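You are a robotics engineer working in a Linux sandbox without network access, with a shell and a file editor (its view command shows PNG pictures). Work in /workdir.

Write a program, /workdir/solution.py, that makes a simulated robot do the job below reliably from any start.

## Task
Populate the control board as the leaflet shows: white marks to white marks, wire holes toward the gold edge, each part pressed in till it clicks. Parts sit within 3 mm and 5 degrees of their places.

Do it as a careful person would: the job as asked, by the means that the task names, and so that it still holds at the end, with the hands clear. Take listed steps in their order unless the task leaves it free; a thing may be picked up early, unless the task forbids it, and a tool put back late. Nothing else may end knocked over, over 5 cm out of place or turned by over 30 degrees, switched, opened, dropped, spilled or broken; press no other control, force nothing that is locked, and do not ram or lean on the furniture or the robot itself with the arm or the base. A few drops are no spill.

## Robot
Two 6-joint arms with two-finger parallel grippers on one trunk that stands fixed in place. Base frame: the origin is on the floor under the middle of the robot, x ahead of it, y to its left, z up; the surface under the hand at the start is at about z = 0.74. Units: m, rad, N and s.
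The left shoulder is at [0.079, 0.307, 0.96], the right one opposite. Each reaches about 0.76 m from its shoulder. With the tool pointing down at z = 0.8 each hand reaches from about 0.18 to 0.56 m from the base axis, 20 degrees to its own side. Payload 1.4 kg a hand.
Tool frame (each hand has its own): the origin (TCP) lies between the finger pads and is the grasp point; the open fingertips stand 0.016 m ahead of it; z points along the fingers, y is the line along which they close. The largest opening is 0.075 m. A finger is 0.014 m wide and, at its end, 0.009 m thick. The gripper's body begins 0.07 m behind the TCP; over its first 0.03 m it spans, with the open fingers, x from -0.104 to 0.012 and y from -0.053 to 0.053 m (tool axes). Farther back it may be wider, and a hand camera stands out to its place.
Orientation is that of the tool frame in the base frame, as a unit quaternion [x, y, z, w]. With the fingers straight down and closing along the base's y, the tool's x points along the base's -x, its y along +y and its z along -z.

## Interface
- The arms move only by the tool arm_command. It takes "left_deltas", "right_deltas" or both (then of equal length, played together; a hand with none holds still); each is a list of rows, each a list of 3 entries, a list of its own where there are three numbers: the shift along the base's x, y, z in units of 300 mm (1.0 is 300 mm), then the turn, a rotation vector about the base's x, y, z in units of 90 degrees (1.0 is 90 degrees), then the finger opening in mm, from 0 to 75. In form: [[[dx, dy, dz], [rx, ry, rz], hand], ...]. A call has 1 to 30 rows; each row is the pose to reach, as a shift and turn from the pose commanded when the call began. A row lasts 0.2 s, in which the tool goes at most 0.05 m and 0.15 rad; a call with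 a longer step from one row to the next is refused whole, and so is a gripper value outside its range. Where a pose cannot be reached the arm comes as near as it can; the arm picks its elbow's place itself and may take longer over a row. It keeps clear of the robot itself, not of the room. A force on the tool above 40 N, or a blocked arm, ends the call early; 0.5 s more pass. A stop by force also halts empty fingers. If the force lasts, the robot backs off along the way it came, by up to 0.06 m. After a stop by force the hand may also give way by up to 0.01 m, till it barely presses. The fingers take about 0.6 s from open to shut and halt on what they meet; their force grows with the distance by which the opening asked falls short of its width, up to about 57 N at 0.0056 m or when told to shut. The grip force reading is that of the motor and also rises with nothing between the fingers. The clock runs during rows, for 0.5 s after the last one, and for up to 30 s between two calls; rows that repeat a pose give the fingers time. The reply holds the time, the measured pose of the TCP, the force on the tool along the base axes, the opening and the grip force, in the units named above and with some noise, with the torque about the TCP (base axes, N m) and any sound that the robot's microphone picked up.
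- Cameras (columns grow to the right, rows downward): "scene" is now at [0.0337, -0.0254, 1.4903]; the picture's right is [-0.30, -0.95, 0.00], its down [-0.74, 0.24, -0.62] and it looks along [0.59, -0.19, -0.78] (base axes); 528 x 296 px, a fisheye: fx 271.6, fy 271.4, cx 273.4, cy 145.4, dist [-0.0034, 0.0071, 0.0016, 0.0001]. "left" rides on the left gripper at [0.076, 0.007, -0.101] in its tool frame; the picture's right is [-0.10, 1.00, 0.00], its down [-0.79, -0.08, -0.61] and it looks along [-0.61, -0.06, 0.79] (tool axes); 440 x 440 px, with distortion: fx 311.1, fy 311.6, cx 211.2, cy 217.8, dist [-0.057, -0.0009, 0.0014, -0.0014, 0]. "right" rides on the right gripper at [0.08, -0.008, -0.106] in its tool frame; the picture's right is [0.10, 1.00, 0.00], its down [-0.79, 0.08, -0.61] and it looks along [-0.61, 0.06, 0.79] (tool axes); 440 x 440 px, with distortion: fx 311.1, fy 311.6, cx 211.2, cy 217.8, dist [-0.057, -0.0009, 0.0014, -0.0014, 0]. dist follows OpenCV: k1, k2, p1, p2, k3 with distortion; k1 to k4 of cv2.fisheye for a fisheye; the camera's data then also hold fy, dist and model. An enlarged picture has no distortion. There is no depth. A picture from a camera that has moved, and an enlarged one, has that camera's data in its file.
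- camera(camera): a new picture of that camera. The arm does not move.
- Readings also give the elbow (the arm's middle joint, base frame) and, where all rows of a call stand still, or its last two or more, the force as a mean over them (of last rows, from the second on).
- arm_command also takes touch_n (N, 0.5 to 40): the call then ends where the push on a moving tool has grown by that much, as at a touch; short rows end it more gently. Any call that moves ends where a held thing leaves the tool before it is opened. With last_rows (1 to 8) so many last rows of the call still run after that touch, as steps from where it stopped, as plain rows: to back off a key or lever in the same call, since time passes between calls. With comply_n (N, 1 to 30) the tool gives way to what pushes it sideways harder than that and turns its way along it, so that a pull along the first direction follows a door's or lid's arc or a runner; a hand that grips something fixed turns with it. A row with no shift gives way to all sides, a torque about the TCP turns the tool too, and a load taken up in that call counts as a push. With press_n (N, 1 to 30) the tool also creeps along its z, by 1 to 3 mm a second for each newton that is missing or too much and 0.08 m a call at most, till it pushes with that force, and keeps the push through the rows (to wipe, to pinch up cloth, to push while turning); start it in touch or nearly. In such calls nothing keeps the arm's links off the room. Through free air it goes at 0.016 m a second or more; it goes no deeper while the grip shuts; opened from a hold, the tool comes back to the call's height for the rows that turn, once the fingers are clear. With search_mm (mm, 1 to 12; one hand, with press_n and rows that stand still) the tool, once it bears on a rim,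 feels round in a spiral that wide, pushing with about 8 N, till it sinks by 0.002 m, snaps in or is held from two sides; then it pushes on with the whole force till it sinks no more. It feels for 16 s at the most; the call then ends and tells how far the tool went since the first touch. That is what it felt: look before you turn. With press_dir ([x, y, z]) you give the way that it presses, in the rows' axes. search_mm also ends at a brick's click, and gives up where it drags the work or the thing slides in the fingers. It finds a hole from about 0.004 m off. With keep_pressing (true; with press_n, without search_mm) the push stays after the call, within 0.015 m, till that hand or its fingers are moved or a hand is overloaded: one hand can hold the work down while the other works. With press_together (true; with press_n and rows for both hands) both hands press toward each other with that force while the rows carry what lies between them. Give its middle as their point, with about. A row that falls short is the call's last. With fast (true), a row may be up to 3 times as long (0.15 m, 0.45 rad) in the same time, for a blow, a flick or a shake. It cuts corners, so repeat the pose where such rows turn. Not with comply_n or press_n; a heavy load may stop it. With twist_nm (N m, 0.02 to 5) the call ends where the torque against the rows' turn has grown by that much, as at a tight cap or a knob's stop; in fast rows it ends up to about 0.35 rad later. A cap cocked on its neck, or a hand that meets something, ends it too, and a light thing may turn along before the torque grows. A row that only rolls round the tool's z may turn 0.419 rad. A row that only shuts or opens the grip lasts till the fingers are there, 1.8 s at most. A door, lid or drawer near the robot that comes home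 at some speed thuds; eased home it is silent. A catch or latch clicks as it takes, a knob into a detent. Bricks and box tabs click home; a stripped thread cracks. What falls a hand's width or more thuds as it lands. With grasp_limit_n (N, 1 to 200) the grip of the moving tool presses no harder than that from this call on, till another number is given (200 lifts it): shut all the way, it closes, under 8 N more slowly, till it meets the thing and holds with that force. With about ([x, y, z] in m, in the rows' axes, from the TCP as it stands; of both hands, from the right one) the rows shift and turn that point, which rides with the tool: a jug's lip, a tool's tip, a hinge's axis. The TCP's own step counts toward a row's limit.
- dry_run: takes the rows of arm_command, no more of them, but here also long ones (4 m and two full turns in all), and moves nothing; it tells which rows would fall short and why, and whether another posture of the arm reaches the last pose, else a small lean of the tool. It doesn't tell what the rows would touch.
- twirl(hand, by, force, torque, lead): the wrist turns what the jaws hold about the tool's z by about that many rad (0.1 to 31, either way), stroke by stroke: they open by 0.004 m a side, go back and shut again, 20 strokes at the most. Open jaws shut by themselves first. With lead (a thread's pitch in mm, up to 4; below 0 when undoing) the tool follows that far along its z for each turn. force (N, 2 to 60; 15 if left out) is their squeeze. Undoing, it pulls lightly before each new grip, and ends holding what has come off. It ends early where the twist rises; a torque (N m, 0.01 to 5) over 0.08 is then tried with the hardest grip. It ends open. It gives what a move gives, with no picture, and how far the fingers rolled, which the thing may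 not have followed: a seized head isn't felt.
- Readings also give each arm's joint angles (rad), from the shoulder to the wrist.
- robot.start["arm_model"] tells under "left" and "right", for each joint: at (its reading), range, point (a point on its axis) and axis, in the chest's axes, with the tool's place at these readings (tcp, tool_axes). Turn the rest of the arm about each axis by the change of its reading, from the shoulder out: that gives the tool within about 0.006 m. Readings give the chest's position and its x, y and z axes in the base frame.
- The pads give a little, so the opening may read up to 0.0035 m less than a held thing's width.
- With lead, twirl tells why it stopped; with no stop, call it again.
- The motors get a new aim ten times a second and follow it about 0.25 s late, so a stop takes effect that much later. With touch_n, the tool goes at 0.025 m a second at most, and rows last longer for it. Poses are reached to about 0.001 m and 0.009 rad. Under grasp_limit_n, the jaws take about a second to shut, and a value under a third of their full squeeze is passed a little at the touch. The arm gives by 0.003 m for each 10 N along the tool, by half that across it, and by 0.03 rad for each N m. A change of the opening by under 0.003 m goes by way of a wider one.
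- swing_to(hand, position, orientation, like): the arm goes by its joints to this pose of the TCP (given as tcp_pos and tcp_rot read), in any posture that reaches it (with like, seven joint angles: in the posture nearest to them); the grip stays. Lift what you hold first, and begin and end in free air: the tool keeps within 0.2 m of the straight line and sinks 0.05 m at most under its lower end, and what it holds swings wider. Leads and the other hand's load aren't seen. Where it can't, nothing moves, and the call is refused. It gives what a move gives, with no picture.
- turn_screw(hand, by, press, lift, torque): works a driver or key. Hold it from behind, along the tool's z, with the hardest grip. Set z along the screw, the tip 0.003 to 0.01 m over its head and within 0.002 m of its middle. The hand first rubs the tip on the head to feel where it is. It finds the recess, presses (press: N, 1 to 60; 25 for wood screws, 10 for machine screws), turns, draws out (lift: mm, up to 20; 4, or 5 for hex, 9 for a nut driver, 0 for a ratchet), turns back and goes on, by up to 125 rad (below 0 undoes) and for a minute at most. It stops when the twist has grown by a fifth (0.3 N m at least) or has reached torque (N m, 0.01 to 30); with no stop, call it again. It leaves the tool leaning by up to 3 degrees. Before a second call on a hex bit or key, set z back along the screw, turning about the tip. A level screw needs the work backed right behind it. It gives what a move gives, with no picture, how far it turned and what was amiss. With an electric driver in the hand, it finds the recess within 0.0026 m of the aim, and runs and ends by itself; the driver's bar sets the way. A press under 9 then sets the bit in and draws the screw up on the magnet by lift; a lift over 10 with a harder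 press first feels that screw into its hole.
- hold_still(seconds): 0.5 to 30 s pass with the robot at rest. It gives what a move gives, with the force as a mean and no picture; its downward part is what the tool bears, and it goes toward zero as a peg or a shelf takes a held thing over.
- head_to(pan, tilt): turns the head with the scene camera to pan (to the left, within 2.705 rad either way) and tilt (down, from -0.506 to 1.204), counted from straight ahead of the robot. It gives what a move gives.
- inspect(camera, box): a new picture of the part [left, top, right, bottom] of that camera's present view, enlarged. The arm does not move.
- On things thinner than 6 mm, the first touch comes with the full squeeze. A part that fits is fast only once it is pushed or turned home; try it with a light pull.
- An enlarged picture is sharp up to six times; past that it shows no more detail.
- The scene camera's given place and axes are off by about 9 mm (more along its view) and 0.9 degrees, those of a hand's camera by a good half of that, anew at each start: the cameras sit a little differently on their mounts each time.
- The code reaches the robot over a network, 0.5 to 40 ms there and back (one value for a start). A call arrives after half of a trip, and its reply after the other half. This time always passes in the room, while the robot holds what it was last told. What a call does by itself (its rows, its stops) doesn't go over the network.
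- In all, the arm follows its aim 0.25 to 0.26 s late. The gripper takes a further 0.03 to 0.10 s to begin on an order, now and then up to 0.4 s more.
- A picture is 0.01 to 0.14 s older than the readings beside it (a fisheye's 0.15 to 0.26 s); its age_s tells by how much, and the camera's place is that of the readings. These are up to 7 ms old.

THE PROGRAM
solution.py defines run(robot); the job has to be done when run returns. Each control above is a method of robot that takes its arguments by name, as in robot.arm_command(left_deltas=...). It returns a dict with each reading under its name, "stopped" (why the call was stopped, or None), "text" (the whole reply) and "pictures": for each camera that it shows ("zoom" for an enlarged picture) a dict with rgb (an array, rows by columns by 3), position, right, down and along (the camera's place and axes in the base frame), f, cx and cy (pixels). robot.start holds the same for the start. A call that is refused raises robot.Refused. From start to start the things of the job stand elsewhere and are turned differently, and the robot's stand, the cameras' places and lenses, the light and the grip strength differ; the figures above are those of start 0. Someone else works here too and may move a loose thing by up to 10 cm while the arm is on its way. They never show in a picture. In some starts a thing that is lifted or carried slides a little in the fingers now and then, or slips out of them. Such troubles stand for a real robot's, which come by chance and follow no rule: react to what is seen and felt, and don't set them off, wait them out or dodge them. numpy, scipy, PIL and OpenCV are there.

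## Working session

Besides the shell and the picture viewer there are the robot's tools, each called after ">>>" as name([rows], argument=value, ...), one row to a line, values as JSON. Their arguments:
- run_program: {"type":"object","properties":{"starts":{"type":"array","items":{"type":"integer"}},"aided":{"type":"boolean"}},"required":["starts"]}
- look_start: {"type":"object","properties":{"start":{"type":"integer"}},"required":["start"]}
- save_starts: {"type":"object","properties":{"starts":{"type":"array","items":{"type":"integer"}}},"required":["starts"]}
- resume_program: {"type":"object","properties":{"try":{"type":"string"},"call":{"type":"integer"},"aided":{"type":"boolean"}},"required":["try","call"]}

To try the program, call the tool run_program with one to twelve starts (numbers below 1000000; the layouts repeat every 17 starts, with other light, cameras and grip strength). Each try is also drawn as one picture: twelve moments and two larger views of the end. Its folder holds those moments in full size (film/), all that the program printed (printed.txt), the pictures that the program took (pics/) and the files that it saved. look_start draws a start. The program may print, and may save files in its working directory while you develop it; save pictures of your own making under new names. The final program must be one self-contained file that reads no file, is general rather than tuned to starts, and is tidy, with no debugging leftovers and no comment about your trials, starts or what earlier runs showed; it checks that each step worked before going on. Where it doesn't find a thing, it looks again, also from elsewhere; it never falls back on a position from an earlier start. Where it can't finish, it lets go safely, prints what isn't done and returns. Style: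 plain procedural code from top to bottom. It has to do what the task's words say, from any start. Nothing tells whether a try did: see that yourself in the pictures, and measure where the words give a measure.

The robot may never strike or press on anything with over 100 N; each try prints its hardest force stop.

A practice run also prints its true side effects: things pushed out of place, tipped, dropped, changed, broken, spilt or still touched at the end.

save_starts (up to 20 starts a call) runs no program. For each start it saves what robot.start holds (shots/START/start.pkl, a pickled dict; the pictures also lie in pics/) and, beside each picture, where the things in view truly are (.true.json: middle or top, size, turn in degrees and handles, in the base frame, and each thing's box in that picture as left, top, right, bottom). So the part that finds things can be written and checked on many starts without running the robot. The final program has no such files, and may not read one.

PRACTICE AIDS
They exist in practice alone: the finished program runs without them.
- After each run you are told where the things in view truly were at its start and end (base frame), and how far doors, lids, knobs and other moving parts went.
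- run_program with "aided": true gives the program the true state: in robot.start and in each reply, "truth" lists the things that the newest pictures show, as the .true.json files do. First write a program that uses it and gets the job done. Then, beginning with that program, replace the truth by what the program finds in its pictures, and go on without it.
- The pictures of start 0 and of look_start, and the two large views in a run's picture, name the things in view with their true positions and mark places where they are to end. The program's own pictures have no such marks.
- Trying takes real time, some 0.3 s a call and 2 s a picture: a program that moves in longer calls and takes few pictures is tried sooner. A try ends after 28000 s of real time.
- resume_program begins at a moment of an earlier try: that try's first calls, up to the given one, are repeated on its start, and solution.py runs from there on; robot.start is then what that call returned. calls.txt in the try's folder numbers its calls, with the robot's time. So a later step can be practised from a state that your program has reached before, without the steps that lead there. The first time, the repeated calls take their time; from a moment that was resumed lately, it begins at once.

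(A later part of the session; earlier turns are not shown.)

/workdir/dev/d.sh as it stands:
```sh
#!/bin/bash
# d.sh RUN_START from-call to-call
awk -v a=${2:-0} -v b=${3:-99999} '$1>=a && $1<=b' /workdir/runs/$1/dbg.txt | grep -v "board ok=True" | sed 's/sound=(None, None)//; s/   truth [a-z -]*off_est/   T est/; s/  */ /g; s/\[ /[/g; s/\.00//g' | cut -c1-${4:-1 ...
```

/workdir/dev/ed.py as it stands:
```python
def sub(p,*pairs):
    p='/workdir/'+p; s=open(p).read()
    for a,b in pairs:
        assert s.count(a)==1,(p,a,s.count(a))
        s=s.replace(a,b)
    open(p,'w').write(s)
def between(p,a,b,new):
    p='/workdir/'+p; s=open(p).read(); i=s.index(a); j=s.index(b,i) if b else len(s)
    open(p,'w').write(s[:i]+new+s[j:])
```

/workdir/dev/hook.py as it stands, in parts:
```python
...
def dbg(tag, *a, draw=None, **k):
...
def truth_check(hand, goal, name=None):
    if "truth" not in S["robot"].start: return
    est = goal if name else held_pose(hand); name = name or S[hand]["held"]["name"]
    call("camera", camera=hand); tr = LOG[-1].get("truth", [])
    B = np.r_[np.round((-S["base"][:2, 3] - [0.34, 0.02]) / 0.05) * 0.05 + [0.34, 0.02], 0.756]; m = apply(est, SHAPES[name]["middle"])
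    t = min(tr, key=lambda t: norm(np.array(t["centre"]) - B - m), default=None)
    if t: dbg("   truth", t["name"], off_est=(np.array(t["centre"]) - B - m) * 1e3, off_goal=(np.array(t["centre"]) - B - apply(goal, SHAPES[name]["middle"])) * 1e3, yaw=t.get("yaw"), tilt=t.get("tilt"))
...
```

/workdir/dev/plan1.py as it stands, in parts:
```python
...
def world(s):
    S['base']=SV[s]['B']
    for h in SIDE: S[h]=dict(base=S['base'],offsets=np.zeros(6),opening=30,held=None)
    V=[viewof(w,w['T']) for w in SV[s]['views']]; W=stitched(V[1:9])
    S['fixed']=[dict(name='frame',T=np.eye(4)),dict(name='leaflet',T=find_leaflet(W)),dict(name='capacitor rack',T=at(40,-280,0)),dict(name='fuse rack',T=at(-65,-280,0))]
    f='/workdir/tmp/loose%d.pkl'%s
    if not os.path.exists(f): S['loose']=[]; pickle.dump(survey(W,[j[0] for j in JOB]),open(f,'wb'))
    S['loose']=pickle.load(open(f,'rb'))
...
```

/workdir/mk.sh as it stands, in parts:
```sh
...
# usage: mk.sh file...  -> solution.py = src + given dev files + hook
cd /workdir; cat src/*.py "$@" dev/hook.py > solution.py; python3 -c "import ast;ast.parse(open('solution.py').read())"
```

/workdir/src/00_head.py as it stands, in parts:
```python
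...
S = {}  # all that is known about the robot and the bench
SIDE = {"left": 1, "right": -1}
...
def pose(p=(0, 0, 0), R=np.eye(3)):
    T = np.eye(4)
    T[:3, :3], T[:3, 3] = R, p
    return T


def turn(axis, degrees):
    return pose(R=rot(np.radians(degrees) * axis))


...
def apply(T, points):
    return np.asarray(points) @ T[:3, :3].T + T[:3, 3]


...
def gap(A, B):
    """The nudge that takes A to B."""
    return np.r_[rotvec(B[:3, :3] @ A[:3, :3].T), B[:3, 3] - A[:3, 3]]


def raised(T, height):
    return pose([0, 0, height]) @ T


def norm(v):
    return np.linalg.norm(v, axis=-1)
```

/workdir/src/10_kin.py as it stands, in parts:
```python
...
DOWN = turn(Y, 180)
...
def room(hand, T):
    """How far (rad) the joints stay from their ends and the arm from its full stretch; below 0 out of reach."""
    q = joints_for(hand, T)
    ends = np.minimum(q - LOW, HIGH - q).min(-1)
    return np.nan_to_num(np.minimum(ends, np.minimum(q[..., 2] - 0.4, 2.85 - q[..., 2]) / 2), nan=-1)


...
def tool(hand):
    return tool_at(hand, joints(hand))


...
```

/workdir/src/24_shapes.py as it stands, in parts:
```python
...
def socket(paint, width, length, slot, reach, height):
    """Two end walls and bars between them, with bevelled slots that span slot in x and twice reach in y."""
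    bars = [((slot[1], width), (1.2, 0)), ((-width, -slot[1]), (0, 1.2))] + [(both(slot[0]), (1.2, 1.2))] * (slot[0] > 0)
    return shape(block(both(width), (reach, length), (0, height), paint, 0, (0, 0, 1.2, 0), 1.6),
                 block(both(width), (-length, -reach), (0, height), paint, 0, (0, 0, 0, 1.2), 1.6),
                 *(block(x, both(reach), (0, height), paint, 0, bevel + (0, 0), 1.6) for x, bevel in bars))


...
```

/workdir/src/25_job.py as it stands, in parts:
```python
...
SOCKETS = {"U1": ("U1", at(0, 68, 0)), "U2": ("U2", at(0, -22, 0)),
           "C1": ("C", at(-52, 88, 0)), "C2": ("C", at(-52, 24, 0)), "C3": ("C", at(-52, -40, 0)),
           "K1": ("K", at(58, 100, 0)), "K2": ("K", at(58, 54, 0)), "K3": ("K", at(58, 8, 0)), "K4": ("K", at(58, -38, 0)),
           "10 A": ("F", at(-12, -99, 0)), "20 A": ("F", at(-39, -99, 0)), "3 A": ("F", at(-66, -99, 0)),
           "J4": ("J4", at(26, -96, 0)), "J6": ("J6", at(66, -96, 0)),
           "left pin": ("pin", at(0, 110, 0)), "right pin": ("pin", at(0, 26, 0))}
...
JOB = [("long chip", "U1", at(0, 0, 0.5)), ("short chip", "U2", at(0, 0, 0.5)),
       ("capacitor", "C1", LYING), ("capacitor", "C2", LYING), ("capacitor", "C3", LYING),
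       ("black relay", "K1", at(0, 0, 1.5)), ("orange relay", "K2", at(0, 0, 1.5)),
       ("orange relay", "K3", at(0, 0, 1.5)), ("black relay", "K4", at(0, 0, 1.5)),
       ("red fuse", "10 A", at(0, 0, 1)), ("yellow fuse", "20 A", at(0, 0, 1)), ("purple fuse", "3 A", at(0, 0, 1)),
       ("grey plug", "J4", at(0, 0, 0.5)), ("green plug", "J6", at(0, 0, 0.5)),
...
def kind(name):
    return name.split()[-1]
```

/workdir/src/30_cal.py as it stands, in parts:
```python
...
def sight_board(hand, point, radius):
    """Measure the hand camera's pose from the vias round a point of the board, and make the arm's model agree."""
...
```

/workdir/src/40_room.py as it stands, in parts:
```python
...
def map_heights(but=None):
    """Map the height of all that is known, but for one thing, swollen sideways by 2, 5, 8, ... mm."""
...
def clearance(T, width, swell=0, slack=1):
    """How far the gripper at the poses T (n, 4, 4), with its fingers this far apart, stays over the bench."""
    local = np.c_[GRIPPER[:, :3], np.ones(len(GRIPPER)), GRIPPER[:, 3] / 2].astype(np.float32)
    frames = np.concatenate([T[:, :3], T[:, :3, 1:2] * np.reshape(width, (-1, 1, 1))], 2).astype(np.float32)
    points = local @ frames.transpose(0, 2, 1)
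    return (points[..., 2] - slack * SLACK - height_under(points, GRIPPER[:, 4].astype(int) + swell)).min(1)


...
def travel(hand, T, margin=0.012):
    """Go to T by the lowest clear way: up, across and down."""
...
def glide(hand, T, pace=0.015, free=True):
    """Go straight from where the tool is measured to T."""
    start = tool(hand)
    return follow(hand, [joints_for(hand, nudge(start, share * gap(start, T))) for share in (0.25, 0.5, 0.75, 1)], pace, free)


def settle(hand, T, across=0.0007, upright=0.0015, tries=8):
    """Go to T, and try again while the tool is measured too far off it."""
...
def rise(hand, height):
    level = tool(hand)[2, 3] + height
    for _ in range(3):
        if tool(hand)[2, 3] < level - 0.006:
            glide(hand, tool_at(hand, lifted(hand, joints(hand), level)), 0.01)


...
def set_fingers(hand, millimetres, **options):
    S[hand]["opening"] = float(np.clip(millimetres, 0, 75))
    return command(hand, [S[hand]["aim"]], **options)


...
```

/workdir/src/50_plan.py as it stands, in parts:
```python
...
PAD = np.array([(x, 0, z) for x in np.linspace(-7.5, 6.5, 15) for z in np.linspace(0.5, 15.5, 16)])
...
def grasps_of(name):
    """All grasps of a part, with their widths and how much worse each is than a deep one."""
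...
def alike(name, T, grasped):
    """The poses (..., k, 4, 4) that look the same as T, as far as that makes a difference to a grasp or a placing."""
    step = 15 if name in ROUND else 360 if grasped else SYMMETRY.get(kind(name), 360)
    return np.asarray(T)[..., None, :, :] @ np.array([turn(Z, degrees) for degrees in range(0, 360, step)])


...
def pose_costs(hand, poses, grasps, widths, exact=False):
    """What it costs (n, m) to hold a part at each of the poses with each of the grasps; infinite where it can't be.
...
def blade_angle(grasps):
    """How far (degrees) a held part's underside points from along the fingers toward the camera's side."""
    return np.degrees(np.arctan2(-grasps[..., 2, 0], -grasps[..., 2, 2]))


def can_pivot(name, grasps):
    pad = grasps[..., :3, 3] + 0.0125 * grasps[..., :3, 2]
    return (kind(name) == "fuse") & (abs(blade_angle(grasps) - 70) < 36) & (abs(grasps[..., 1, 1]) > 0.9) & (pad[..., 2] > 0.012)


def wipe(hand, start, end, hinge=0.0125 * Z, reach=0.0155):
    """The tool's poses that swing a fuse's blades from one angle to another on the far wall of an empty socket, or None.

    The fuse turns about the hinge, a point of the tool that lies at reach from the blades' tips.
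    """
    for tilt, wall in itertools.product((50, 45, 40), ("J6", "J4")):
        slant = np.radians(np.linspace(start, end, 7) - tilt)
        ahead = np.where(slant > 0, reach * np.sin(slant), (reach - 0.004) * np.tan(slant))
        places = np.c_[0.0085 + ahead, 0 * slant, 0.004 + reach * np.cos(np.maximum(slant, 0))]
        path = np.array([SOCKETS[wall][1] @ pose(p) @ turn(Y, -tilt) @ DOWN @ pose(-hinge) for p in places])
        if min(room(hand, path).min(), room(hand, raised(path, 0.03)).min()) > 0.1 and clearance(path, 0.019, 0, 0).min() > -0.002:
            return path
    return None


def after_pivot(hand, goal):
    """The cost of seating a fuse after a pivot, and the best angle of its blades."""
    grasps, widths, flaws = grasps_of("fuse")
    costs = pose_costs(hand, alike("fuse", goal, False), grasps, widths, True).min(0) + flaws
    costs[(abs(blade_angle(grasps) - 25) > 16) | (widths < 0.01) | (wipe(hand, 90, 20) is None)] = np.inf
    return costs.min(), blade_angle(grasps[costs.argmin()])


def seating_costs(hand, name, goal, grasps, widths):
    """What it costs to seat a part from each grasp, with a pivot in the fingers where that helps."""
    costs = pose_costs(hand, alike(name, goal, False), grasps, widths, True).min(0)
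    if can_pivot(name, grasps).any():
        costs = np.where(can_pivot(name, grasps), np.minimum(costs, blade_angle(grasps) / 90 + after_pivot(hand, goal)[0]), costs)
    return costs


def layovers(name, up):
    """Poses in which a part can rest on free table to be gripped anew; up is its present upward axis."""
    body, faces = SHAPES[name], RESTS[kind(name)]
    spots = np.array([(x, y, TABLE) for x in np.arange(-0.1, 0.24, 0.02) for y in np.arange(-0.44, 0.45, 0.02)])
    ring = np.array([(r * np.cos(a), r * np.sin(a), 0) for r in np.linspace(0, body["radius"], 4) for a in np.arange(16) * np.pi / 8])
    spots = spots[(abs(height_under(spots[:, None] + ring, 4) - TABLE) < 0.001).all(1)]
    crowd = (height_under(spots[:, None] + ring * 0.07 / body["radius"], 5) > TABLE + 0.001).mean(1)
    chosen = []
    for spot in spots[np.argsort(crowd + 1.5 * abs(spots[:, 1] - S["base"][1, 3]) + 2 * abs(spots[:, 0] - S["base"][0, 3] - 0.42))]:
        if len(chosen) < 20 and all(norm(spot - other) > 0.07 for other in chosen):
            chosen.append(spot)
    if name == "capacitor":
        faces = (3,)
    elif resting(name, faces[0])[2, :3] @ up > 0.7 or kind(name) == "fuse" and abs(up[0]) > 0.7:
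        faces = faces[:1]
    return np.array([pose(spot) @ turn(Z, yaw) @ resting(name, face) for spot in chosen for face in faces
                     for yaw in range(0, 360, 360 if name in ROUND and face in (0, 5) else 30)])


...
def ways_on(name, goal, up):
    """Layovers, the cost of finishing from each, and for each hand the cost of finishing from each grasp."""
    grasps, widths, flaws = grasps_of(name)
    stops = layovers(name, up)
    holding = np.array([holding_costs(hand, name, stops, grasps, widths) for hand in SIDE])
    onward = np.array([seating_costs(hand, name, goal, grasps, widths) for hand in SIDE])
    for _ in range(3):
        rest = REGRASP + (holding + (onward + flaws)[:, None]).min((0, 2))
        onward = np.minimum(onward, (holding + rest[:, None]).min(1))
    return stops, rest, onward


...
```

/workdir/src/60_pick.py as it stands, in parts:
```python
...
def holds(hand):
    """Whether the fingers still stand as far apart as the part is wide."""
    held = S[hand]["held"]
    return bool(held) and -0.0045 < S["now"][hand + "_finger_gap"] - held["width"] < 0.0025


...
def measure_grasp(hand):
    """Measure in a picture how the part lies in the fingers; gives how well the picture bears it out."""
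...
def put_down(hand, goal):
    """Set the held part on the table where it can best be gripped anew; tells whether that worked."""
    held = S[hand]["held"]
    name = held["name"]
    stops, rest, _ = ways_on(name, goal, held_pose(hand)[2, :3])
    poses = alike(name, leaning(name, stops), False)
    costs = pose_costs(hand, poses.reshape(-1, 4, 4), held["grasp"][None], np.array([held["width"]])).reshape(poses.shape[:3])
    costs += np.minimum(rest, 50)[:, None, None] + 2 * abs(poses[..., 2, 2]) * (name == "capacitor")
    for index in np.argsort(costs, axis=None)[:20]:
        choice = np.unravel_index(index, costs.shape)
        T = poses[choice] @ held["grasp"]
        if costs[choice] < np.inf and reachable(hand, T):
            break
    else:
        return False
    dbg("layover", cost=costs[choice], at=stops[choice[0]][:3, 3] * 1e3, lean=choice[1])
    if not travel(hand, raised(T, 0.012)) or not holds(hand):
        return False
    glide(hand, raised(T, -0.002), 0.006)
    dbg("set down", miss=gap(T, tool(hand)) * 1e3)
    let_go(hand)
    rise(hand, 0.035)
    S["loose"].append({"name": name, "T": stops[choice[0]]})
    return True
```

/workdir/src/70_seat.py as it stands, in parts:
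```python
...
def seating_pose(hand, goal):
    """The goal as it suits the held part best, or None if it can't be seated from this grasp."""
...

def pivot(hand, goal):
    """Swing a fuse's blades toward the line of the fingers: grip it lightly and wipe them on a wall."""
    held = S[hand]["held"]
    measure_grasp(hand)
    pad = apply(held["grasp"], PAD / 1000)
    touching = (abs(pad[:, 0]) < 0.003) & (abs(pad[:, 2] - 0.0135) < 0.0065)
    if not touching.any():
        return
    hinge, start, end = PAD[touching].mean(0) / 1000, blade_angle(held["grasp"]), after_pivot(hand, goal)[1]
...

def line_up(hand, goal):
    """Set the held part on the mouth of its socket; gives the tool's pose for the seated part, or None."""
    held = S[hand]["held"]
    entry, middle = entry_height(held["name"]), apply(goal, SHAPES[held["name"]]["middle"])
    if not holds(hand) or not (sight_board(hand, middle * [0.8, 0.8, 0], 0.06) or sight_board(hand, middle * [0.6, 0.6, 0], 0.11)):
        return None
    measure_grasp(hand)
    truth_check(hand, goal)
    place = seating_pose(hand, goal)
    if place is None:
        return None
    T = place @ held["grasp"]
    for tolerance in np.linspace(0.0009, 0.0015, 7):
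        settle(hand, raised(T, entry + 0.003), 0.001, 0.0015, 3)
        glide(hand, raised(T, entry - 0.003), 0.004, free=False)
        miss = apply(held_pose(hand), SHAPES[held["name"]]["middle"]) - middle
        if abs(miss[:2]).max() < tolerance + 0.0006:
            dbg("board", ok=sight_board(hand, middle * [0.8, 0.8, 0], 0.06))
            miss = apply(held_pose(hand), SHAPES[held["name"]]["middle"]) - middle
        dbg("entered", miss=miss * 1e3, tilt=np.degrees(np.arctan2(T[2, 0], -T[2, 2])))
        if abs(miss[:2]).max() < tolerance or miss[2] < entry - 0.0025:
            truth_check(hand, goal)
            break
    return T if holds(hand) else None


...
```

View /workdir/tmp/a.png

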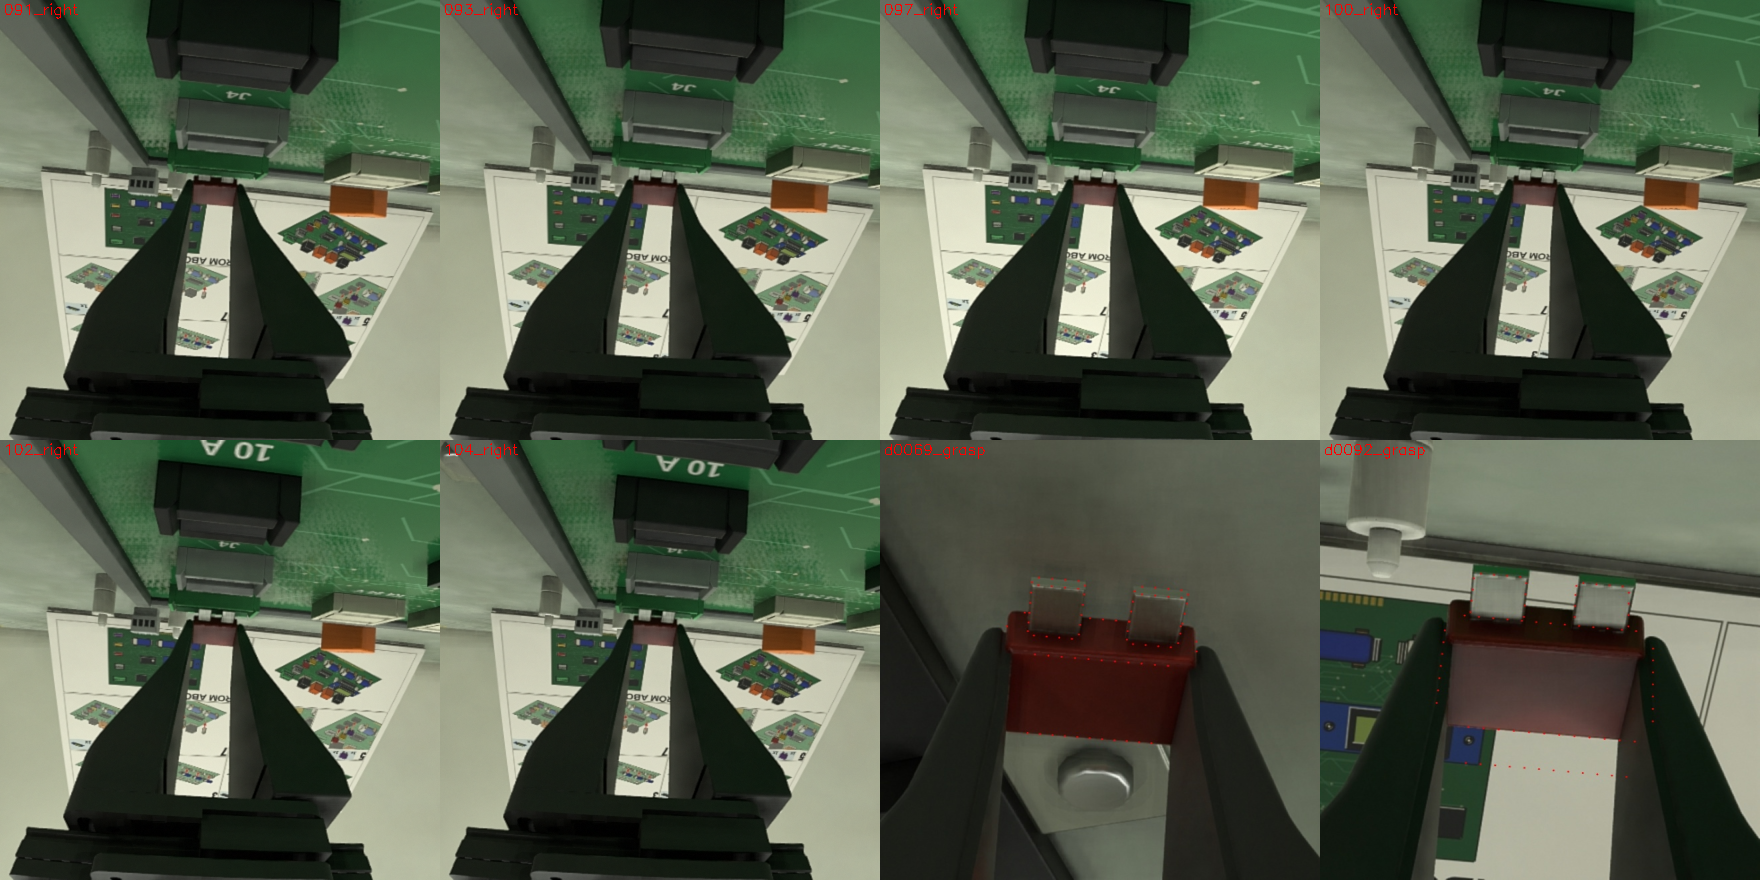

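```bash
cd /workdir && python3 - <<'E'
exec(open('dev/ed.py').read())
between('src/50_plan.py','def can_pivot','def layovers','''def wipe(hand, start, end, hinge=0.0125 * Z, reach=0.0155):
    """The tool's first and last pose in swinging a fuse's blades from one angle to another, or None.

    The blades are wiped on a wall of an empty socket. The fuse turns about the hinge, a point of the tool that lies
    at reach from their tips.
    """
    for tilt in sorted(range(-10, 51, 5), key=lambda tilt: abs(tilt - (start + end) / 2)):
        ahead = np.sign(start - end) * np.array([0.0115, 0.0085]) + reach * np.sin(np.radians([start - tilt, end - tilt]))
        for wall in ("J6", "J4") if abs(start - tilt) < 43 else ():
            path = np.array([SOCKETS[wall][1] @ pose([x, 0, reach + 0.0025]) @ turn(Y, -tilt) @ DOWN @ pose(-hinge) for x in ahead])
            if min(room(hand, path).min(), room(hand, raised(path, 0.03)).min()) > 0.1 and clearance(path, 0.019, 0, 0).min() > -0.001:
                return path
    return None


def after_pivot(hand, goal):
    """The cost of seating a fuse after a pivot, and the best angle of its blades."""
    grasps, widths, flaws = grasps_of("fuse")
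    costs = pose_costs(hand, alike("fuse", goal, False), grasps, widths, True).min(0) + flaws
    costs[(abs(blade_angle(grasps) - 25) > 16) | (widths != 0.019)] = np.inf
    return costs.min(), blade_angle(grasps[costs.argmin()])


def seating_costs(hand, name, goal, grasps, widths):
    """What it costs to seat a part from each grasp; a fuse that is held by its ends may be pivoted first."""
    costs = pose_costs(hand, alike(name, goal, False), grasps, widths, True).min(0)
    if kind(name) == "fuse":
        (cost, end), angles = after_pivot(hand, goal), blade_angle(grasps)
        can = (widths == 0.019) & (angles > end) & (angles < 81) & (grasps[:, 2, 3] + 0.0125 * grasps[:, 2, 2] > 0.012)
        costs = np.where(can & (wipe(hand, 80, end) is not None), np.minimum(costs, cost + angles / 90), costs)
    return costs


''')
between('src/70_seat.py','def pivot','def line_up','''def hinge_of(grasp):
    """The middle of the pads' touch on a fuse that is held by its ends, in the tool's frame."""
    off = np.maximum(0, abs(apply(grasp, PAD / 1000) - [0, 0, 0.0135]) - [0.003, 1, 0.0065])
    return np.average(PAD / 1000, 0, np.exp(-1000 * norm(off)) ** 2)


def pivot(hand, goal):
    """Swing a fuse in the fingers to the angle at which it is seated best: grip it lightly and wipe its blades on a wall."""
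    held, end = S[hand]["held"], after_pivot(hand, goal)[1]
    hinge, way = hinge_of(held["grasp"]), np.sign(blade_angle(held["grasp"]) - end)
    path = wipe(hand, blade_angle(held["grasp"]), end, hinge, apply(held["grasp"], hinge)[2])
    dbg("pivot", start=blade_angle(held["grasp"]), end=end, hinge=hinge * 1e3, reach=apply(held["grasp"], hinge)[2] * 1e3, ok=path is not None and np.degrees(np.arctan2(path[0][2, 0], -path[0][2, 2])))
    if path is None or not travel(hand, raised(path[0], 0.012)) or not holds(hand):
        return
    dbg("board", ok=sight_board(hand, path[0][:3, 3] * [1, 1, 0] - 0.03 * X, 0.08))
    set_fingers(hand, 0, grasp_limit_n=LIGHT)
    settle(hand, path[0], 0.0015, 0.001, 3)
    T = pose(-way * 0.002 * X) @ path[0]
    for _ in range(16):
        rest = way * (blade_angle(held["grasp"]) - end)
        if rest < 4 or not holds(hand) or way * gap(tool(hand), path[1])[3] > 0.004:
            break
        T = pose(-way * np.clip(rest / 10000, 0.001, 0.003) * X) @ T
        glide(hand, T, 0.005, free=False)
        hinge = hinge_of(held["grasp"])
        held["grasp"] = held["grasp"] @ pose(hinge) @ turn(Y, way * 5) @ pose(-hinge)
        measure_grasp(hand)
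        dbg("   wipe", miss=gap(T, tool(hand))[3:] * 1e3, angle=blade_angle(held["grasp"]), reach=apply(held["grasp"], hinge)[2] * 1e3, grip=S["now"][hand + "_finger_force"])
        truth_check(hand, goal)
    glide(hand, pose([way * 0.008, 0, 0.003]) @ tool(hand))
    set_fingers(hand, 0, grasp_limit_n=200)
    rise(hand, 0.015)


''')
sub('src/80_run.py',('''        for _ in range(3):
            if holds(hand) and can_pivot(name, S[hand]["held"]["grasp"]) and blade_angle(S[hand]["held"]["grasp"]) > 42:
                pivot(hand, goal)
''','''        for _ in range(3 if kind(name) == "fuse" and S[hand]["held"]["width"] == 0.019 else 0):
            if holds(hand):
                measure_grasp(hand)
                angle = blade_angle(S[hand]["held"]["grasp"])
                if -30 < angle < 90 and (angle > 42 or seating_pose(hand, goal) is None):
                    pivot(hand, goal)
'''))
sub('src/60_pick.py',('pose_costs(hand, poses.reshape(-1, 4, 4), held','pose_costs(hand, raised(poses, 0.002).reshape(-1, 4, 4), held'))
s=open('dev/hook.py').read()
open('dev/hook.py','w').write(s+'LIGHT = 3\n')
E
./mk.sh; cat > tmp/q.py <<'E'
exec(open("/workdir/dev/plan1.py").read().split("\nif __name__")[0])
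# sign check
g=grasps_of('fuse')[0][5]; h=np.array([0,0,.0125]); print(blade_angle(g), blade_angle(g@pose(h)@turn(Y,5)@pose(-h)))
for s in (6,11,12,9,8,0):
    world(s); 
    for name,sock,seat in JOB:
        goal=SOCKETS[sock][1]@seat
        th=[t for t in S['loose'] if t['name']==name][0]
        if kind(name)=='fuse':
            map_heights(th); o=[]
            for h in SIDE:
                c,e=after_pivot(h,goal)
                o.append('%s %.1f %.0f %s'%(h,c,e,[None if (w:=wipe(h,a,e)) is None else (round(tilt(w[0])),round(w[0][0,3]*1e3)) for a in (80,65,-5)]))
            print(s,sock,o)
        S['loose']=[t for t in S['loose'] if t is not th]; S['fixed'].append(dict(name=name,T=goal))
E
python3 tmp/q.py
```

```text
50.0 45.0
6 10 A ['left 0.1 10 [(-45, 78), (-35, 78), (0, 53)]', 'right 0.1 10 [(-45, 78), (-35, 78), (0, 53)]']
6 20 A ['left 0.1 10 [(-45, 78), (-35, 78), (0, 53)]', 'right 0.1 10 [(-45, 78), (-35, 78), (0, 53)]']
6 3 A ['left 0.1 10 [(-45, 78), (-35, 78), (0, 53)]', 'right 0.1 10 [(-45, 78), (-35, 78), (0, 53)]']
11 10 A ['left 0.1 10 [(-45, 78), (-35, 78), (0, 13)]', 'right 0.1 10 [(-45, 78), (-35, 78), (0, 53)]']
11 20 A ['left 0.1 10 [(-45, 78), (-35, 78), (0, 13)]', 'right 0.1 10 [(-45, 78), (-35, 78), (0, 53)]']
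11 3 A ['left 0.1 10 [(-45, 78), (-35, 78), (0, 13)]', 'right 0.1 10 [(-45, 78), (-35, 78), (0, 53)]']
12 10 A ['left 0.8 30 [(-50, 76), (-45, 74), (-30, -1)]', 'right 0.1 10 [(-45, 78), (-35, 78), (0, 53)]']
12 20 A ['left 4.3 20 [(-50, 76), (-40, 36), (-30, -1)]', 'right 0.1 10 [(-45, 78), (-35, 78), (0, 53)]']
12 3 A ['left 1.3 15 [(-45, 78), (-40, 36), (-30, -1)]', 'right 0.3 10 [(-45, 78), (-35, 78), (0, 53)]']
9 10 A ['left 1.1 40 [(-50, 36), (-50, 32), None]', 'right 0.1 10 [(-45, 78), (-35, 78), (-5, 11)]']
9 20 A ['left 0.8 40 [(-50, 36), (-50, 32), None]', 'right 0.1 10 [(-45, 78), (-35, 78), (-5, 11)]']
9 3 A ['left 0.6 35 [(-50, 36), (-50, 32), None]', 'right 0.1 10 [(-45, 78), (-35, 78), (-5, 11)]']
8 10 A ['left 0.1 15 [(-45, 78), (-40, 76), (-15, 6)]', 'right 0.2 20 [(-50, 76), (-40, 76), (-20, 4)]']
8 20 A ['left 0.1 10 [(-45, 78), (-35, 78), (-15, 6)]', 'right 0.1 15 [(-45, 78), (-40, 76), (-20, 4)]']
8 3 A ['left 0.1 10 [(-45, 78), (-35, 78), (-15, 6)]', 'right 0.1 10 [(-45, 78), (-35, 78), (-20, 4)]']
0 10 A ['left 0.3 25 [(-50, 76), (-45, 74), (-25, 1)]', 'right 0.1 10 [(-45, 78), (-35, 78), (0, 53)]']
0 20 A ['left 0.2 20 [(-50, 76), (-40, 76), (-25, 1)]', 'right 0.1 10 [(-45, 78), (-35, 78), (0, 53)]']
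0 3 A ['left 0.1 15 [(-45, 78), (-40, 76), (-25, 1)]', 'right 0.1 10 [(-45, 78), (-35, 78), (0, 53)]']
```

>>> run_program(starts=[7,10,11,13], aided=true)

```text
start 7: the program ran to its end; ended at 526 s after 438 calls; force stops 0; side effects: cb fuse2 is still touched; picture: runs/023_start7/film.png
truly, at the start (base frame, m): long chip middle [0.458, 0.326, 0.745], turned -180.0 degrees; short chip middle [0.536, 0.28, 0.745], turned 95.0 degrees; round blue capacitor middle [0.48, -0.26, 0.767], turned -144.0 degrees; round blue capacitor middle [0.48, -0.31, 0.767], turned -144.0 degrees; round blue capacitor middle [0.48, -0.36, 0.767], turned -144.0 degrees; orange plug-in relay middle [0.323, 0.016, 0.755], turned -62.0 degrees; orange plug-in relay middle [0.634, -0.124, 0.755], turned 95.0 degrees; black plug-in relay middle [0.392, 0.227, 0.755], turned -178.0 degrees; yellow plug-in fuse middle [0.429, -0.23, 0.743], turned 110.0 degrees; purple plug-in fuse middle [0.574, -0.1, 0.743], turned 107.0 degrees; green terminal plug middle [0.576, -0.337, 0.751], turned -158.0 degrees; display module middle [0.601, 0.038, 0.745], turned -68.0 degrees; control board middle [0.44, -0.03, 0.763], turned -90.0 degrees
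truly, at the end (base frame, m): long chip middle [0.458, 0.326, 0.745], turned -180.0 degrees; short chip middle [0.536, 0.28, 0.745], turned 95.0 degrees; round blue capacitor middle [0.481, -0.263, 0.768], turned -75.0 degrees; round blue capacitor middle [0.48, -0.31, 0.767], turned -144.0 degrees; black plug-in relay middle [0.448, 0.183, 0.755], turned 3.0 degrees; orange plug-in relay middle [0.323, 0.016, 0.755], turned -62.0 degrees; orange plug-in relay middle [0.634, -0.124, 0.755], turned 95.0 degrees; black plug-in relay middle [0.392, 0.227, 0.755], turned -178.0 degrees; red plug-in fuse middle [0.428, -0.129, 0.767], turned 89.0 degrees; yellow plug-in fuse middle [0.402, -0.129, 0.767], turned 87.0 degrees; purple plug-in fuse middle [0.519, -0.126, 0.775], turned 89.0 degrees; green terminal plug middle [0.576, -0.337, 0.751], turned -158.0 degrees; grey terminal plug middle [0.594, -0.151, 0.751], turned -14.0 degrees; white spacer middle [0.625, -0.311, 0.754], turned -178.0 degrees; white spacer middle [0.588, -0.189, 0.754], turned 123.0 degrees; display module middle [0.601, 0.038, 0.745], turned -68.0 degrees
Traceback (most recent call last):
  File "solution.py", line 1683, in run
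    _run(robot)
    ~~~~^^^^^^^
  File "solution.py", line 1648, in run
    if place(name, goal):
       ~~~~~^^^^^^^^^^^^
  File "solution.py", line 1626, in place
    pivot(hand, goal)
    ~~~~~^^^^^^^^^^^^
  File "solution.py", line 1451, in pivot
    dbg("board", ok=sight_board(hand, path[0][:3, 3] * [1, 1, 0] - 0.03 * X, 0.08))
                    ~~~~~~~~~~~^^^^^^^^^^^^^^^^^^^^^^^^^^^^^^^^^^^^^^^^^^^^^^^^^^^
  File "solution.py", line 826, in sight_board
    view = zoom(hand, point, radius)
  File "solution.py", line 775, in zoom
    return enlarge(camera, middle, int(np.clip(lens["f"] * radius / norm(d), width / 12, height / 2)))
  File "solution.py", line 761, in enlarge
    picture = call("inspect", camera=camera, box=[u - half, v - half, u + half, v + half])["pictures"]["zoom"]
              ~~~~^^^^^^^^^^^^^^^^^^^^^^^^^^^^^^^^^^^^^^^^^^^^^^^^^^^^^^^^^^^^^^^^^^^^^^^^
  File "solution.py", line 1665, in call
    if t - T0 > LIMIT: raise RuntimeError("dev time limit")
                       ^^^^^^^^^^^^^^^^^^^^^^^^^^^^^^^^^^^^
RuntimeError: dev time limit

start 10: the program ran to its end; ended at 492 s after 456 calls; force stops 0; side effects: cb fuse1 is still touched; picture: runs/023_start10/film.png
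truly, at the start (base frame, m): long chip middle [0.42, 0.369, 0.745], turned 167.0 degrees; short chip middle [0.358, 0.446, 0.745], turned -83.0 degrees; round blue capacitor middle [0.48, -0.16, 0.767], turned -144.0 degrees; round blue capacitor middle [0.48, -0.21, 0.767], turned -144.0 degrees; round blue capacitor middle [0.48, -0.26, 0.767], turned -144.0 degrees; black plug-in relay middle [0.543, 0.367, 0.755], turned 35.0 degrees; orange plug-in relay middle [0.32, 0.144, 0.755], turned 29.0 degrees; orange plug-in relay middle [0.574, 0.068, 0.755], turned -37.0 degrees; black plug-in relay middle [0.46, 0.311, 0.755], turned 154.0 degrees; red plug-in fuse middle [0.338, -0.246, 0.743], turned 157.0 degrees; yellow plug-in fuse middle [0.544, -0.166, 0.743], turned 15.0 degrees; green terminal plug middle [0.343, -0.317, 0.751], turned 101.0 degrees; white spacer middle [0.553, -0.086, 0.754], turned -7.0 degrees; white spacer middle [0.59, -0.046, 0.754], turned -18.0 degrees; display module middle [0.575, 0.214, 0.745], turned 61.0 degrees
truly, at the end (base frame, m): long chip middle [0.42, 0.369, 0.745], turned 167.0 degrees; short chip middle [0.358, 0.446, 0.745], turned -83.0 degrees; round blue capacitor middle [0.48, -0.16, 0.767], turned -144.0 degrees; black plug-in relay middle [0.543, 0.367, 0.755], turned 35.0 degrees; orange plug-in relay middle [0.32, 0.144, 0.755], turned 29.0 degrees; orange plug-in relay middle [0.574, 0.068, 0.755], turned -37.0 degrees; black plug-in relay middle [0.46, 0.311, 0.755], turned 154.0 degrees; red plug-in fuse middle [0.428, -0.029, 0.767], turned 91.0 degrees; yellow plug-in fuse middle [0.401, -0.029, 0.777], turned 90.0 degrees; grey terminal plug middle [0.648, -0.077, 0.751], turned -85.0 degrees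; white spacer middle [0.553, -0.086, 0.754], turned -7.0 degrees; display module middle [0.575, 0.214, 0.745], turned 61.0 degrees; control board middle [0.44, 0.07, 0.763], turned -90.0 degrees; leaflet middle [0.795, 0.022, 0.873], turned -95.0 degrees
Traceback (most recent call last):
  File "solution.py", line 1683, in run
    _run(robot)
    ~~~~^^^^^^^
  File "solution.py", line 1648, in run
    if place(name, goal):
       ~~~~~^^^^^^^^^^^^
  File "solution.py", line 1627, in place
    if seating_pose(hand, goal) is not None and seat(hand, seating_pose(hand, goal)):
                                                ~~~~^^^^^^^^^^^^^^^^^^^^^^^^^^^^^^^^
  File "solution.py", line 1548, in seat
    T = line_up(hand, goal)
  File "solution.py", line 1485, in line_up
    glide(hand, raised(T, entry - 0.003), 0.004, free=False)
    ~~~~~^^^^^^^^^^^^^^^^^^^^^^^^^^^^^^^^^^^^^^^^^^^^^^^^^^^
  File "solution.py", line 1041, in glide
    return follow(hand, [joints_for(hand, nudge(start, share * gap(start, T))) for share in (0.25, 0.5, 0.75, 1)], pace, free)
  File "solution.py", line 993, in follow
    if not command(hand, aims):
           ~~~~~~~^^^^^^^^^^^^
  File "solution.py", line 964, in command
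    reply = call("arm_command", **rows_to(hand, rows[first:first + 25]), comply_n=30, **options)
  File "solution.py", line 1665, in call
    if t - T0 > LIMIT: raise RuntimeError("dev time limit")
                       ^^^^^^^^^^^^^^^^^^^^^^^^^^^^^^^^^^^^
RuntimeError: dev time limit

start 11: the program ran to its end; ended at 304 s after 269 calls; force stops 0; side effects: cb fuse0 is still touched; picture: runs/023_start11/film.png
truly, at the start (base frame, m): long chip middle [0.268, 0.201, 0.745], turned 104.0 degrees; short chip middle [0.28, 0.27, 0.745], turned -79.0 degrees; round blue capacitor middle [0.38, -0.21, 0.767], turned -144.0 degrees; round blue capacitor middle [0.38, -0.26, 0.767], turned -144.0 degrees; round blue capacitor middle [0.38, -0.31, 0.767], turned -144.0 degrees; black plug-in relay middle [0.344, 0.378, 0.755], turned -21.0 degrees; orange plug-in relay middle [0.317, 0.432, 0.755], turned -5.0 degrees; orange plug-in relay middle [0.574, 0.266, 0.755], turned -5.0 degrees; black plug-in relay middle [0.338, 0.3, 0.755], turned 179.0 degrees; red plug-in fuse middle [0.437, -0.364, 0.743], turned -27.0 degrees; yellow plug-in fuse middle [0.484, -0.01, 0.743], turned -8.0 degrees; purple plug-in fuse middle [0.537, -0.075, 0.743], turned 175.0 degrees; green terminal plug middle [0.228, -0.171, 0.751], turned -165.0 degrees; grey terminal plug middle [0.53, -0.241, 0.751], turned -9.0 degrees; white spacer middle [0.547, 0.076, 0.754], turned -113.0 degrees; white spacer middle [0.383, 0.216, 0.754], turned -28.0 degrees
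truly, at the end (base frame, m): long chip middle [0.268, 0.201, 0.745], turned 104.0 degrees; short chip middle [0.28, 0.27, 0.745], turned -79.0 degrees; round blue capacitor middle [0.38, -0.21, 0.767], turned -144.0 degrees; round blue capacitor middle [0.38, -0.26, 0.767], turned -144.0 degrees; round blue capacitor middle [0.38, -0.31, 0.767], turned -144.0 degrees; black plug-in relay middle [0.344, 0.378, 0.755], turned -21.0 degrees; orange plug-in relay middle [0.317, 0.432, 0.755], turned -5.0 degrees; orange plug-in relay middle [0.574, 0.266, 0.755], turned -5.0 degrees; black plug-in relay middle [0.338, 0.3, 0.755], turned 179.0 degrees; red plug-in fuse middle [0.402, -0.077, 0.784], turned 90.0 degrees; yellow plug-in fuse middle [0.484, -0.01, 0.743], turned -8.0 degrees; purple plug-in fuse middle [0.537, -0.075, 0.743], turned 175.0 degrees; green terminal plug middle [0.228, -0.171, 0.751], turned -165.0 degrees; grey terminal plug middle [0.53, -0.241, 0.751], turned -9.0 degrees; white spacer middle [0.547, 0.076, 0.754], turned -113.0 degrees; white spacer middle [0.383, 0.216, 0.754], turned -28.0 degrees
Not done: red fuse

start 13: the program ran to its end; ended at 550 s after 437 calls; force stops 0; side effects: cb board is still touched; cb fuse2 is still touched; picture: runs/023_start13/film.png
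truly, at the start (base frame, m): long chip middle [0.323, 0.312, 0.745], turned 54.0 degrees; short chip middle [0.313, 0.431, 0.745], turned 53.0 degrees; round blue capacitor middle [0.43, -0.11, 0.767], turned -144.0 degrees; round blue capacitor middle [0.43, -0.16, 0.767], turned -144.0 degrees; round blue capacitor middle [0.43, -0.21, 0.767], turned -144.0 degrees; black plug-in relay middle [0.455, 0.488, 0.755], turned 19.0 degrees; orange plug-in relay middle [0.572, 0.291, 0.755], turned -82.0 degrees; orange plug-in relay middle [0.562, 0.175, 0.755], turned 151.0 degrees; black plug-in relay middle [0.271, 0.298, 0.755], turned -73.0 degrees; red plug-in fuse middle [0.605, -0.178, 0.743], turned 22.0 degrees; yellow plug-in fuse middle [0.505, 0.144, 0.743], turned -115.0 degrees; purple plug-in fuse middle [0.588, 0.065, 0.743], turned -110.0 degrees; green terminal plug middle [0.488, -0.053, 0.751], turned -1.0 degrees; grey terminal plug middle [0.373, -0.126, 0.751], turned -108.0 degrees; white spacer middle [0.566, 0.111, 0.754], turned -15.0 degrees; white spacer middle [0.255, -0.011, 0.754], turned 147.0 degrees
truly, at the end (base frame, m): round blue capacitor middle [0.43, -0.11, 0.767], turned -144.0 degrees; round blue capacitor middle [0.43, -0.16, 0.767], turned -144.0 degrees; black plug-in relay middle [0.459, 0.487, 0.755], turned 15.0 degrees; orange plug-in relay middle [0.572, 0.291, 0.755], turned -82.0 degrees; orange plug-in relay middle [0.562, 0.175, 0.755], turned 151.0 degrees; red plug-in fuse middle [0.378, 0.021, 0.767], turned 90.0 degrees; yellow plug-in fuse middle [0.351, 0.022, 0.769], turned 92.0 degrees; purple plug-in fuse middle [0.443, -0.029, 0.785], turned 99.0 degrees; green terminal plug middle [0.488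, -0.053, 0.751], turned -1.0 degrees; grey terminal plug middle [0.373, -0.126, 0.751], turned -108.0 degrees; white spacer middle [0.566, 0.111, 0.754], turned -15.0 degrees; white spacer middle [0.255, -0.011, 0.754], turned 147.0 degrees; control board middle [0.39, 0.12, 0.763], turned -90.0 degrees; leaflet middle [0.771, 0.154, 0.873], turned -97.0 degrees
Traceback (most recent call last):
  File "solution.py", line 1683, in run
    _run(robot)
    ~~~~^^^^^^^
  File "solution.py", line 1648, in run
    if place(name, goal):
       ~~~~~^^^^^^^^^^^^
  File "solution.py", line 1626, in place
    pivot(hand, goal)
    ~~~~~^^^^^^^^^^^^
  File "solution.py", line 1449, in pivot
    if path is None or not travel(hand, raised(path[0], 0.012)) or not holds(hand):
                           ~~~~~~^^^^^^^^^^^^^^^^^^^^^^^^^^^^^^
  File "solution.py", line 1033, in travel
    if follow(hand, [*max(paths, key=lambda path: path[0])[1], ends[1]]):
       ~~~~~~^^^^^^^^^^^^^^^^^^^^^^^^^^^^^^^^^^^^^^^^^^^^^^^^^^^^^^^^^^^
  File "solution.py", line 993, in follow
    if not command(hand, aims):
           ~~~~~~~^^^^^^^^^^^^
  File "solution.py", line 964, in command
    reply = call("arm_command", **rows_to(hand, rows[first:first + 25]), comply_n=30, **options)
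  File "solution.py", line 1665, in call
    if t - T0 > LIMIT: raise RuntimeError("dev time limit")
                       ^^^^^^^^^^^^^^^^^^^^^^^^^^^^^^^^^^^^
RuntimeError: dev time limit
```

```bash
cd /workdir && dev/d.sh 023_start10 60 215 170 | grep -v "^[0-9]* grasp" 
```

```text
60 choice right cost=4.86 tilt=-15.01 width=19 at=[-102.9 -317.2 -13. ]
64 seen red fuse score=0.87 shift=[-2.3 0.5 -1.1] yaw=-0.11
69 down miss=[1.8 -3.3 -3.8 -0.4 -0.1 -0.1] height=0.60 spare=6
70 shut gap=17.70 width=19
75 layover cost=3.99 at=[-25. -331.3 -13. ] lean=0
77 set down miss=[3.4 1.6 5.9 -0.6 1.3 0.1]
80 choice right cost=0.92 tilt=25 width=19 at=[-20. -340. -13.]
83 seen red fuse score=0.93 shift=[-2.3 -0.2 -1.1] yaw=0.40
85 down miss=[5.6 17. 1.7 -1.6 1.5 0.8] height=0.60 spare=10
86 shut gap=17.70 width=19
88 pivot start=59.30 end=10 hinge=[-4.5 0. 13.9] reach=14.92 ok=-35
94 wipe miss=[1.7 0. -0.4] angle=57.59 reach=14.65 grip=7
95 T est=[-5.1 -0.1 0.5] off_goal=[91. 3. 0.] yaw=90 tilt=29
97 wipe miss=[3.9 0.1 0.3] angle=56.84 reach=16 grip=6.90
98 T est=[-5.8 -0.2 0.8] off_goal=[90. 3. 1.] yaw=90 tilt=29
100 wipe miss=[5.9 -0.6 1.4] angle=49.68 reach=15.88 grip=7
101 T est=[5.3 0.8 -1.5] off_goal=[90. 3. 3.] yaw=89 tilt=28
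103 wipe miss=[8.6 0.1 2.9] angle=57.14 reach=12.99 grip=6.60
104 T est=[-4.5 -0.1 0.8] off_goal=[90. 3. 4.] yaw=89 tilt=27
106 wipe miss=[3.8 -0.2 1.5] angle=56.28 reach=16.96 grip=7
107 T est=[-2.4 0.3 0.2] off_goal=[81. 3. 2.] yaw=90 tilt=28
109 wipe miss=[2.3 -1.9 -0.4] angle=47.35 reach=15.72 grip=6.70
110 T est=[0.5 -0. -0.1] off_goal=[77. 1. 1.] yaw=90 tilt=28
112 wipe miss=[4.6 -2.1 1.3] angle=55.65 reach=14.76 grip=6.40
113 T est=[-4.9 -0.1 1.7] off_goal=[77. 1. 3.] yaw=90 tilt=28
115 wipe miss=[5.9 -0.7 3.8] angle=47.88 reach=16 grip=6.20
116 T est=[1.8 0.8 -0.8] off_goal=[75. 3. 5.] yaw=89 tilt=28
120 pivot start=42.84 end=10 hinge=[-2.6 0. 12. ] reach=15.05 ok=-25
128 wipe miss=[2.3 -0.1 2.9] angle=57.18 reach=13.97 grip=6.80
129 T est=[-4.5 -2.2 0.3] off_goal=[92. 1. 2.] yaw=90 tilt=40
131 wipe miss=[5.1 -0.1 3.6] angle=57.27 reach=15.87 grip=6.80
132 T est=[-4.6 -2.3 0.7] off_goal=[92. 1. 3.] yaw=90 tilt=40
134 wipe miss=[2.7 -0.4 3.8] angle=48.93 reach=16.03 grip=7.10
135 T est=[-0.7 -1.7 -1.7] off_goal=[86. 1. 3.] yaw=90 tilt=40
137 wipe miss=[0.9 -0.9 2.9] angle=64.42 reach=15.94 grip=7.20
138 T est=[2.2 -2. -3. ] off_goal=[81. 0. 2.] yaw=90 tilt=40
140 wipe miss=[1.6 -0.5 2.6] angle=63.71 reach=13.34 grip=6.60
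141 T est=[-0.4 -1.6 -1.4] off_goal=[79. 1. 2.] yaw=90 tilt=40
143 wipe miss=[2.6 0.7 4.5] angle=65.61 reach=14.02 grip=6.40
144 T est=[-0.9 -1.8 -0.6] off_goal=[78. 2. 4.] yaw=90 tilt=40
148 pivot start=62.39 end=10 hinge=[-4.4 0. 14.1] reach=14.78 ok=-35
156 wipe miss=[0.5 1.3 -0.3] angle=60.83 reach=13.86 grip=6.60
157 T est=[-6.8 0.3 2.1] off_goal=[91. 5. 1.] yaw=90 tilt=30
159 wipe miss=[3.8 1.2 1.7] angle=44.82 reach=15.81 grip=6.70
160 T est=[-0.6 0.7 -1.2] off_goal=[91. 5. 2.] yaw=90 tilt=30
162 wipe miss=[6. 1.1 3.6] angle=57.01 reach=15.03 grip=6.60
163 T est=[-6.2 0.5 0.3] off_goal=[90. 5. 4.] yaw=90 tilt=29
165 wipe miss=[8.7 1.4 4.3] angle=49.18 reach=16.31 grip=6.80
166 T est=[-1.6 0.4 -0.7] off_goal=[90. 5. 5.] yaw=89 tilt=28
168 wipe miss=[-0.7 0.8 -0.4] angle=12.54 reach=10.06 grip=6.80
169 T est=[5. 0.2 -3.8] off_goal=[77. 4. 0.] yaw=90 tilt=30
176 T est=[2.6 0.7 -3. ] off_goal=[5. 0. 13.] yaw=90 tilt=52
180 entered miss=[-0.8 1.2 6.1] tilt=-47.62
182 entered miss=[2.1 1.5 7.5] tilt=-47.62
185 entered miss=[0.7 2.4 6.9] tilt=-47.62
188 entered miss=[-0.3 0.5 6.3] tilt=-47.62
189 T est=[3.3 0.5 -1.3] off_goal=[3. 1. 5.] yaw=90 tilt=18
190 pressed force=5 miss=[-0.9 6.3 4.9 -2. 0.5 2.7] felt=[-1.3 -1.7 6.3]
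191 pressed force=12 miss=[-5.6 17.2 10.3 -3.8 -0. -0.9] felt=[-2.7 -1.9 14.9]
192 pressed force=19 miss=[-11.8 26.5 11.9 -6.5 -2.2 -4. ] felt=[-3. -1.6 22.4]
193 pressed force=26 miss=[-20.2 37.8 16.4 -9.1 -3.5 -9.3] felt=[-0.8 0.5 26.9]
194 eased miss=[-5.6 0.2 4.5 -0.9 0.5 1.9] felt=[-2.3 -1.6 4.8]
197 wiggle travel=2.17
198 pressed force=5 miss=[-5.3 7.7 7.6 -1.6 0.7 1.3] felt=[-3.5 -1.6 7.8]
199 pressed force=12 miss=[-4.3 11.5 9. -3.1 0.5 -0.2] felt=[-2.6 -0.5 15.9]
200 pressed force=19 miss=[-9.9 21.3 11.2 -5.8 -1.5 -3.3] felt=[-2.4 -1.7 22.7]
201 pressed force=26 miss=[-22.4 36.8 12.7 -8.7 -4. -9.3] felt=[-0.6 -0.5 27.3]
202 eased miss=[-6.2 -0.1 0.7 -1.2 0.8 2.1] felt=[-3.4 -1.8 5.2]
203 regrip higher=3
205 ! snap None []
206 pressed force=5 miss=[-0.5 6.8 5.4 -1.8 -0.3 -0.7] felt=[-1.5 -1.4 6.3]
207 pressed force=12 miss=[-3.5 15.2 10.3 -4.1 -0.3 -3.5] felt=[-1. -0.3 13.7]
208 pressed force=19 miss=[-9.6 24.4 11.9 -6.4 -2.1 -6.1] felt=[-1.1 -0.5 18.6]
209 ! None stopped in row 4 (right hand): the arm was blocked (hand on something outside); the commanded pose is now the measured one []
209 pressed force=26 miss=[-0.4 -11.8 -1.5 -0.9 -0. -0.9] felt=[-0.7 -1.2 5. ]
210 eased miss=[-0.7 -9.3 -0.3 -1.3 -0. -1.3] felt=[-2.4 -0.9 3.9]
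212 ! None stopped in row 5 (right hand): the held thing left the tool; the commanded pose is now the measured one []
214 T est=[-0. -1. 0.] off_goal=[-0. -1. 0.] yaw=91 tilt=0
214 ===== yellow fuse
215 choice right cost=1.05 tilt=10 width=19 at=[104.1 -236.4 -13. ]
```

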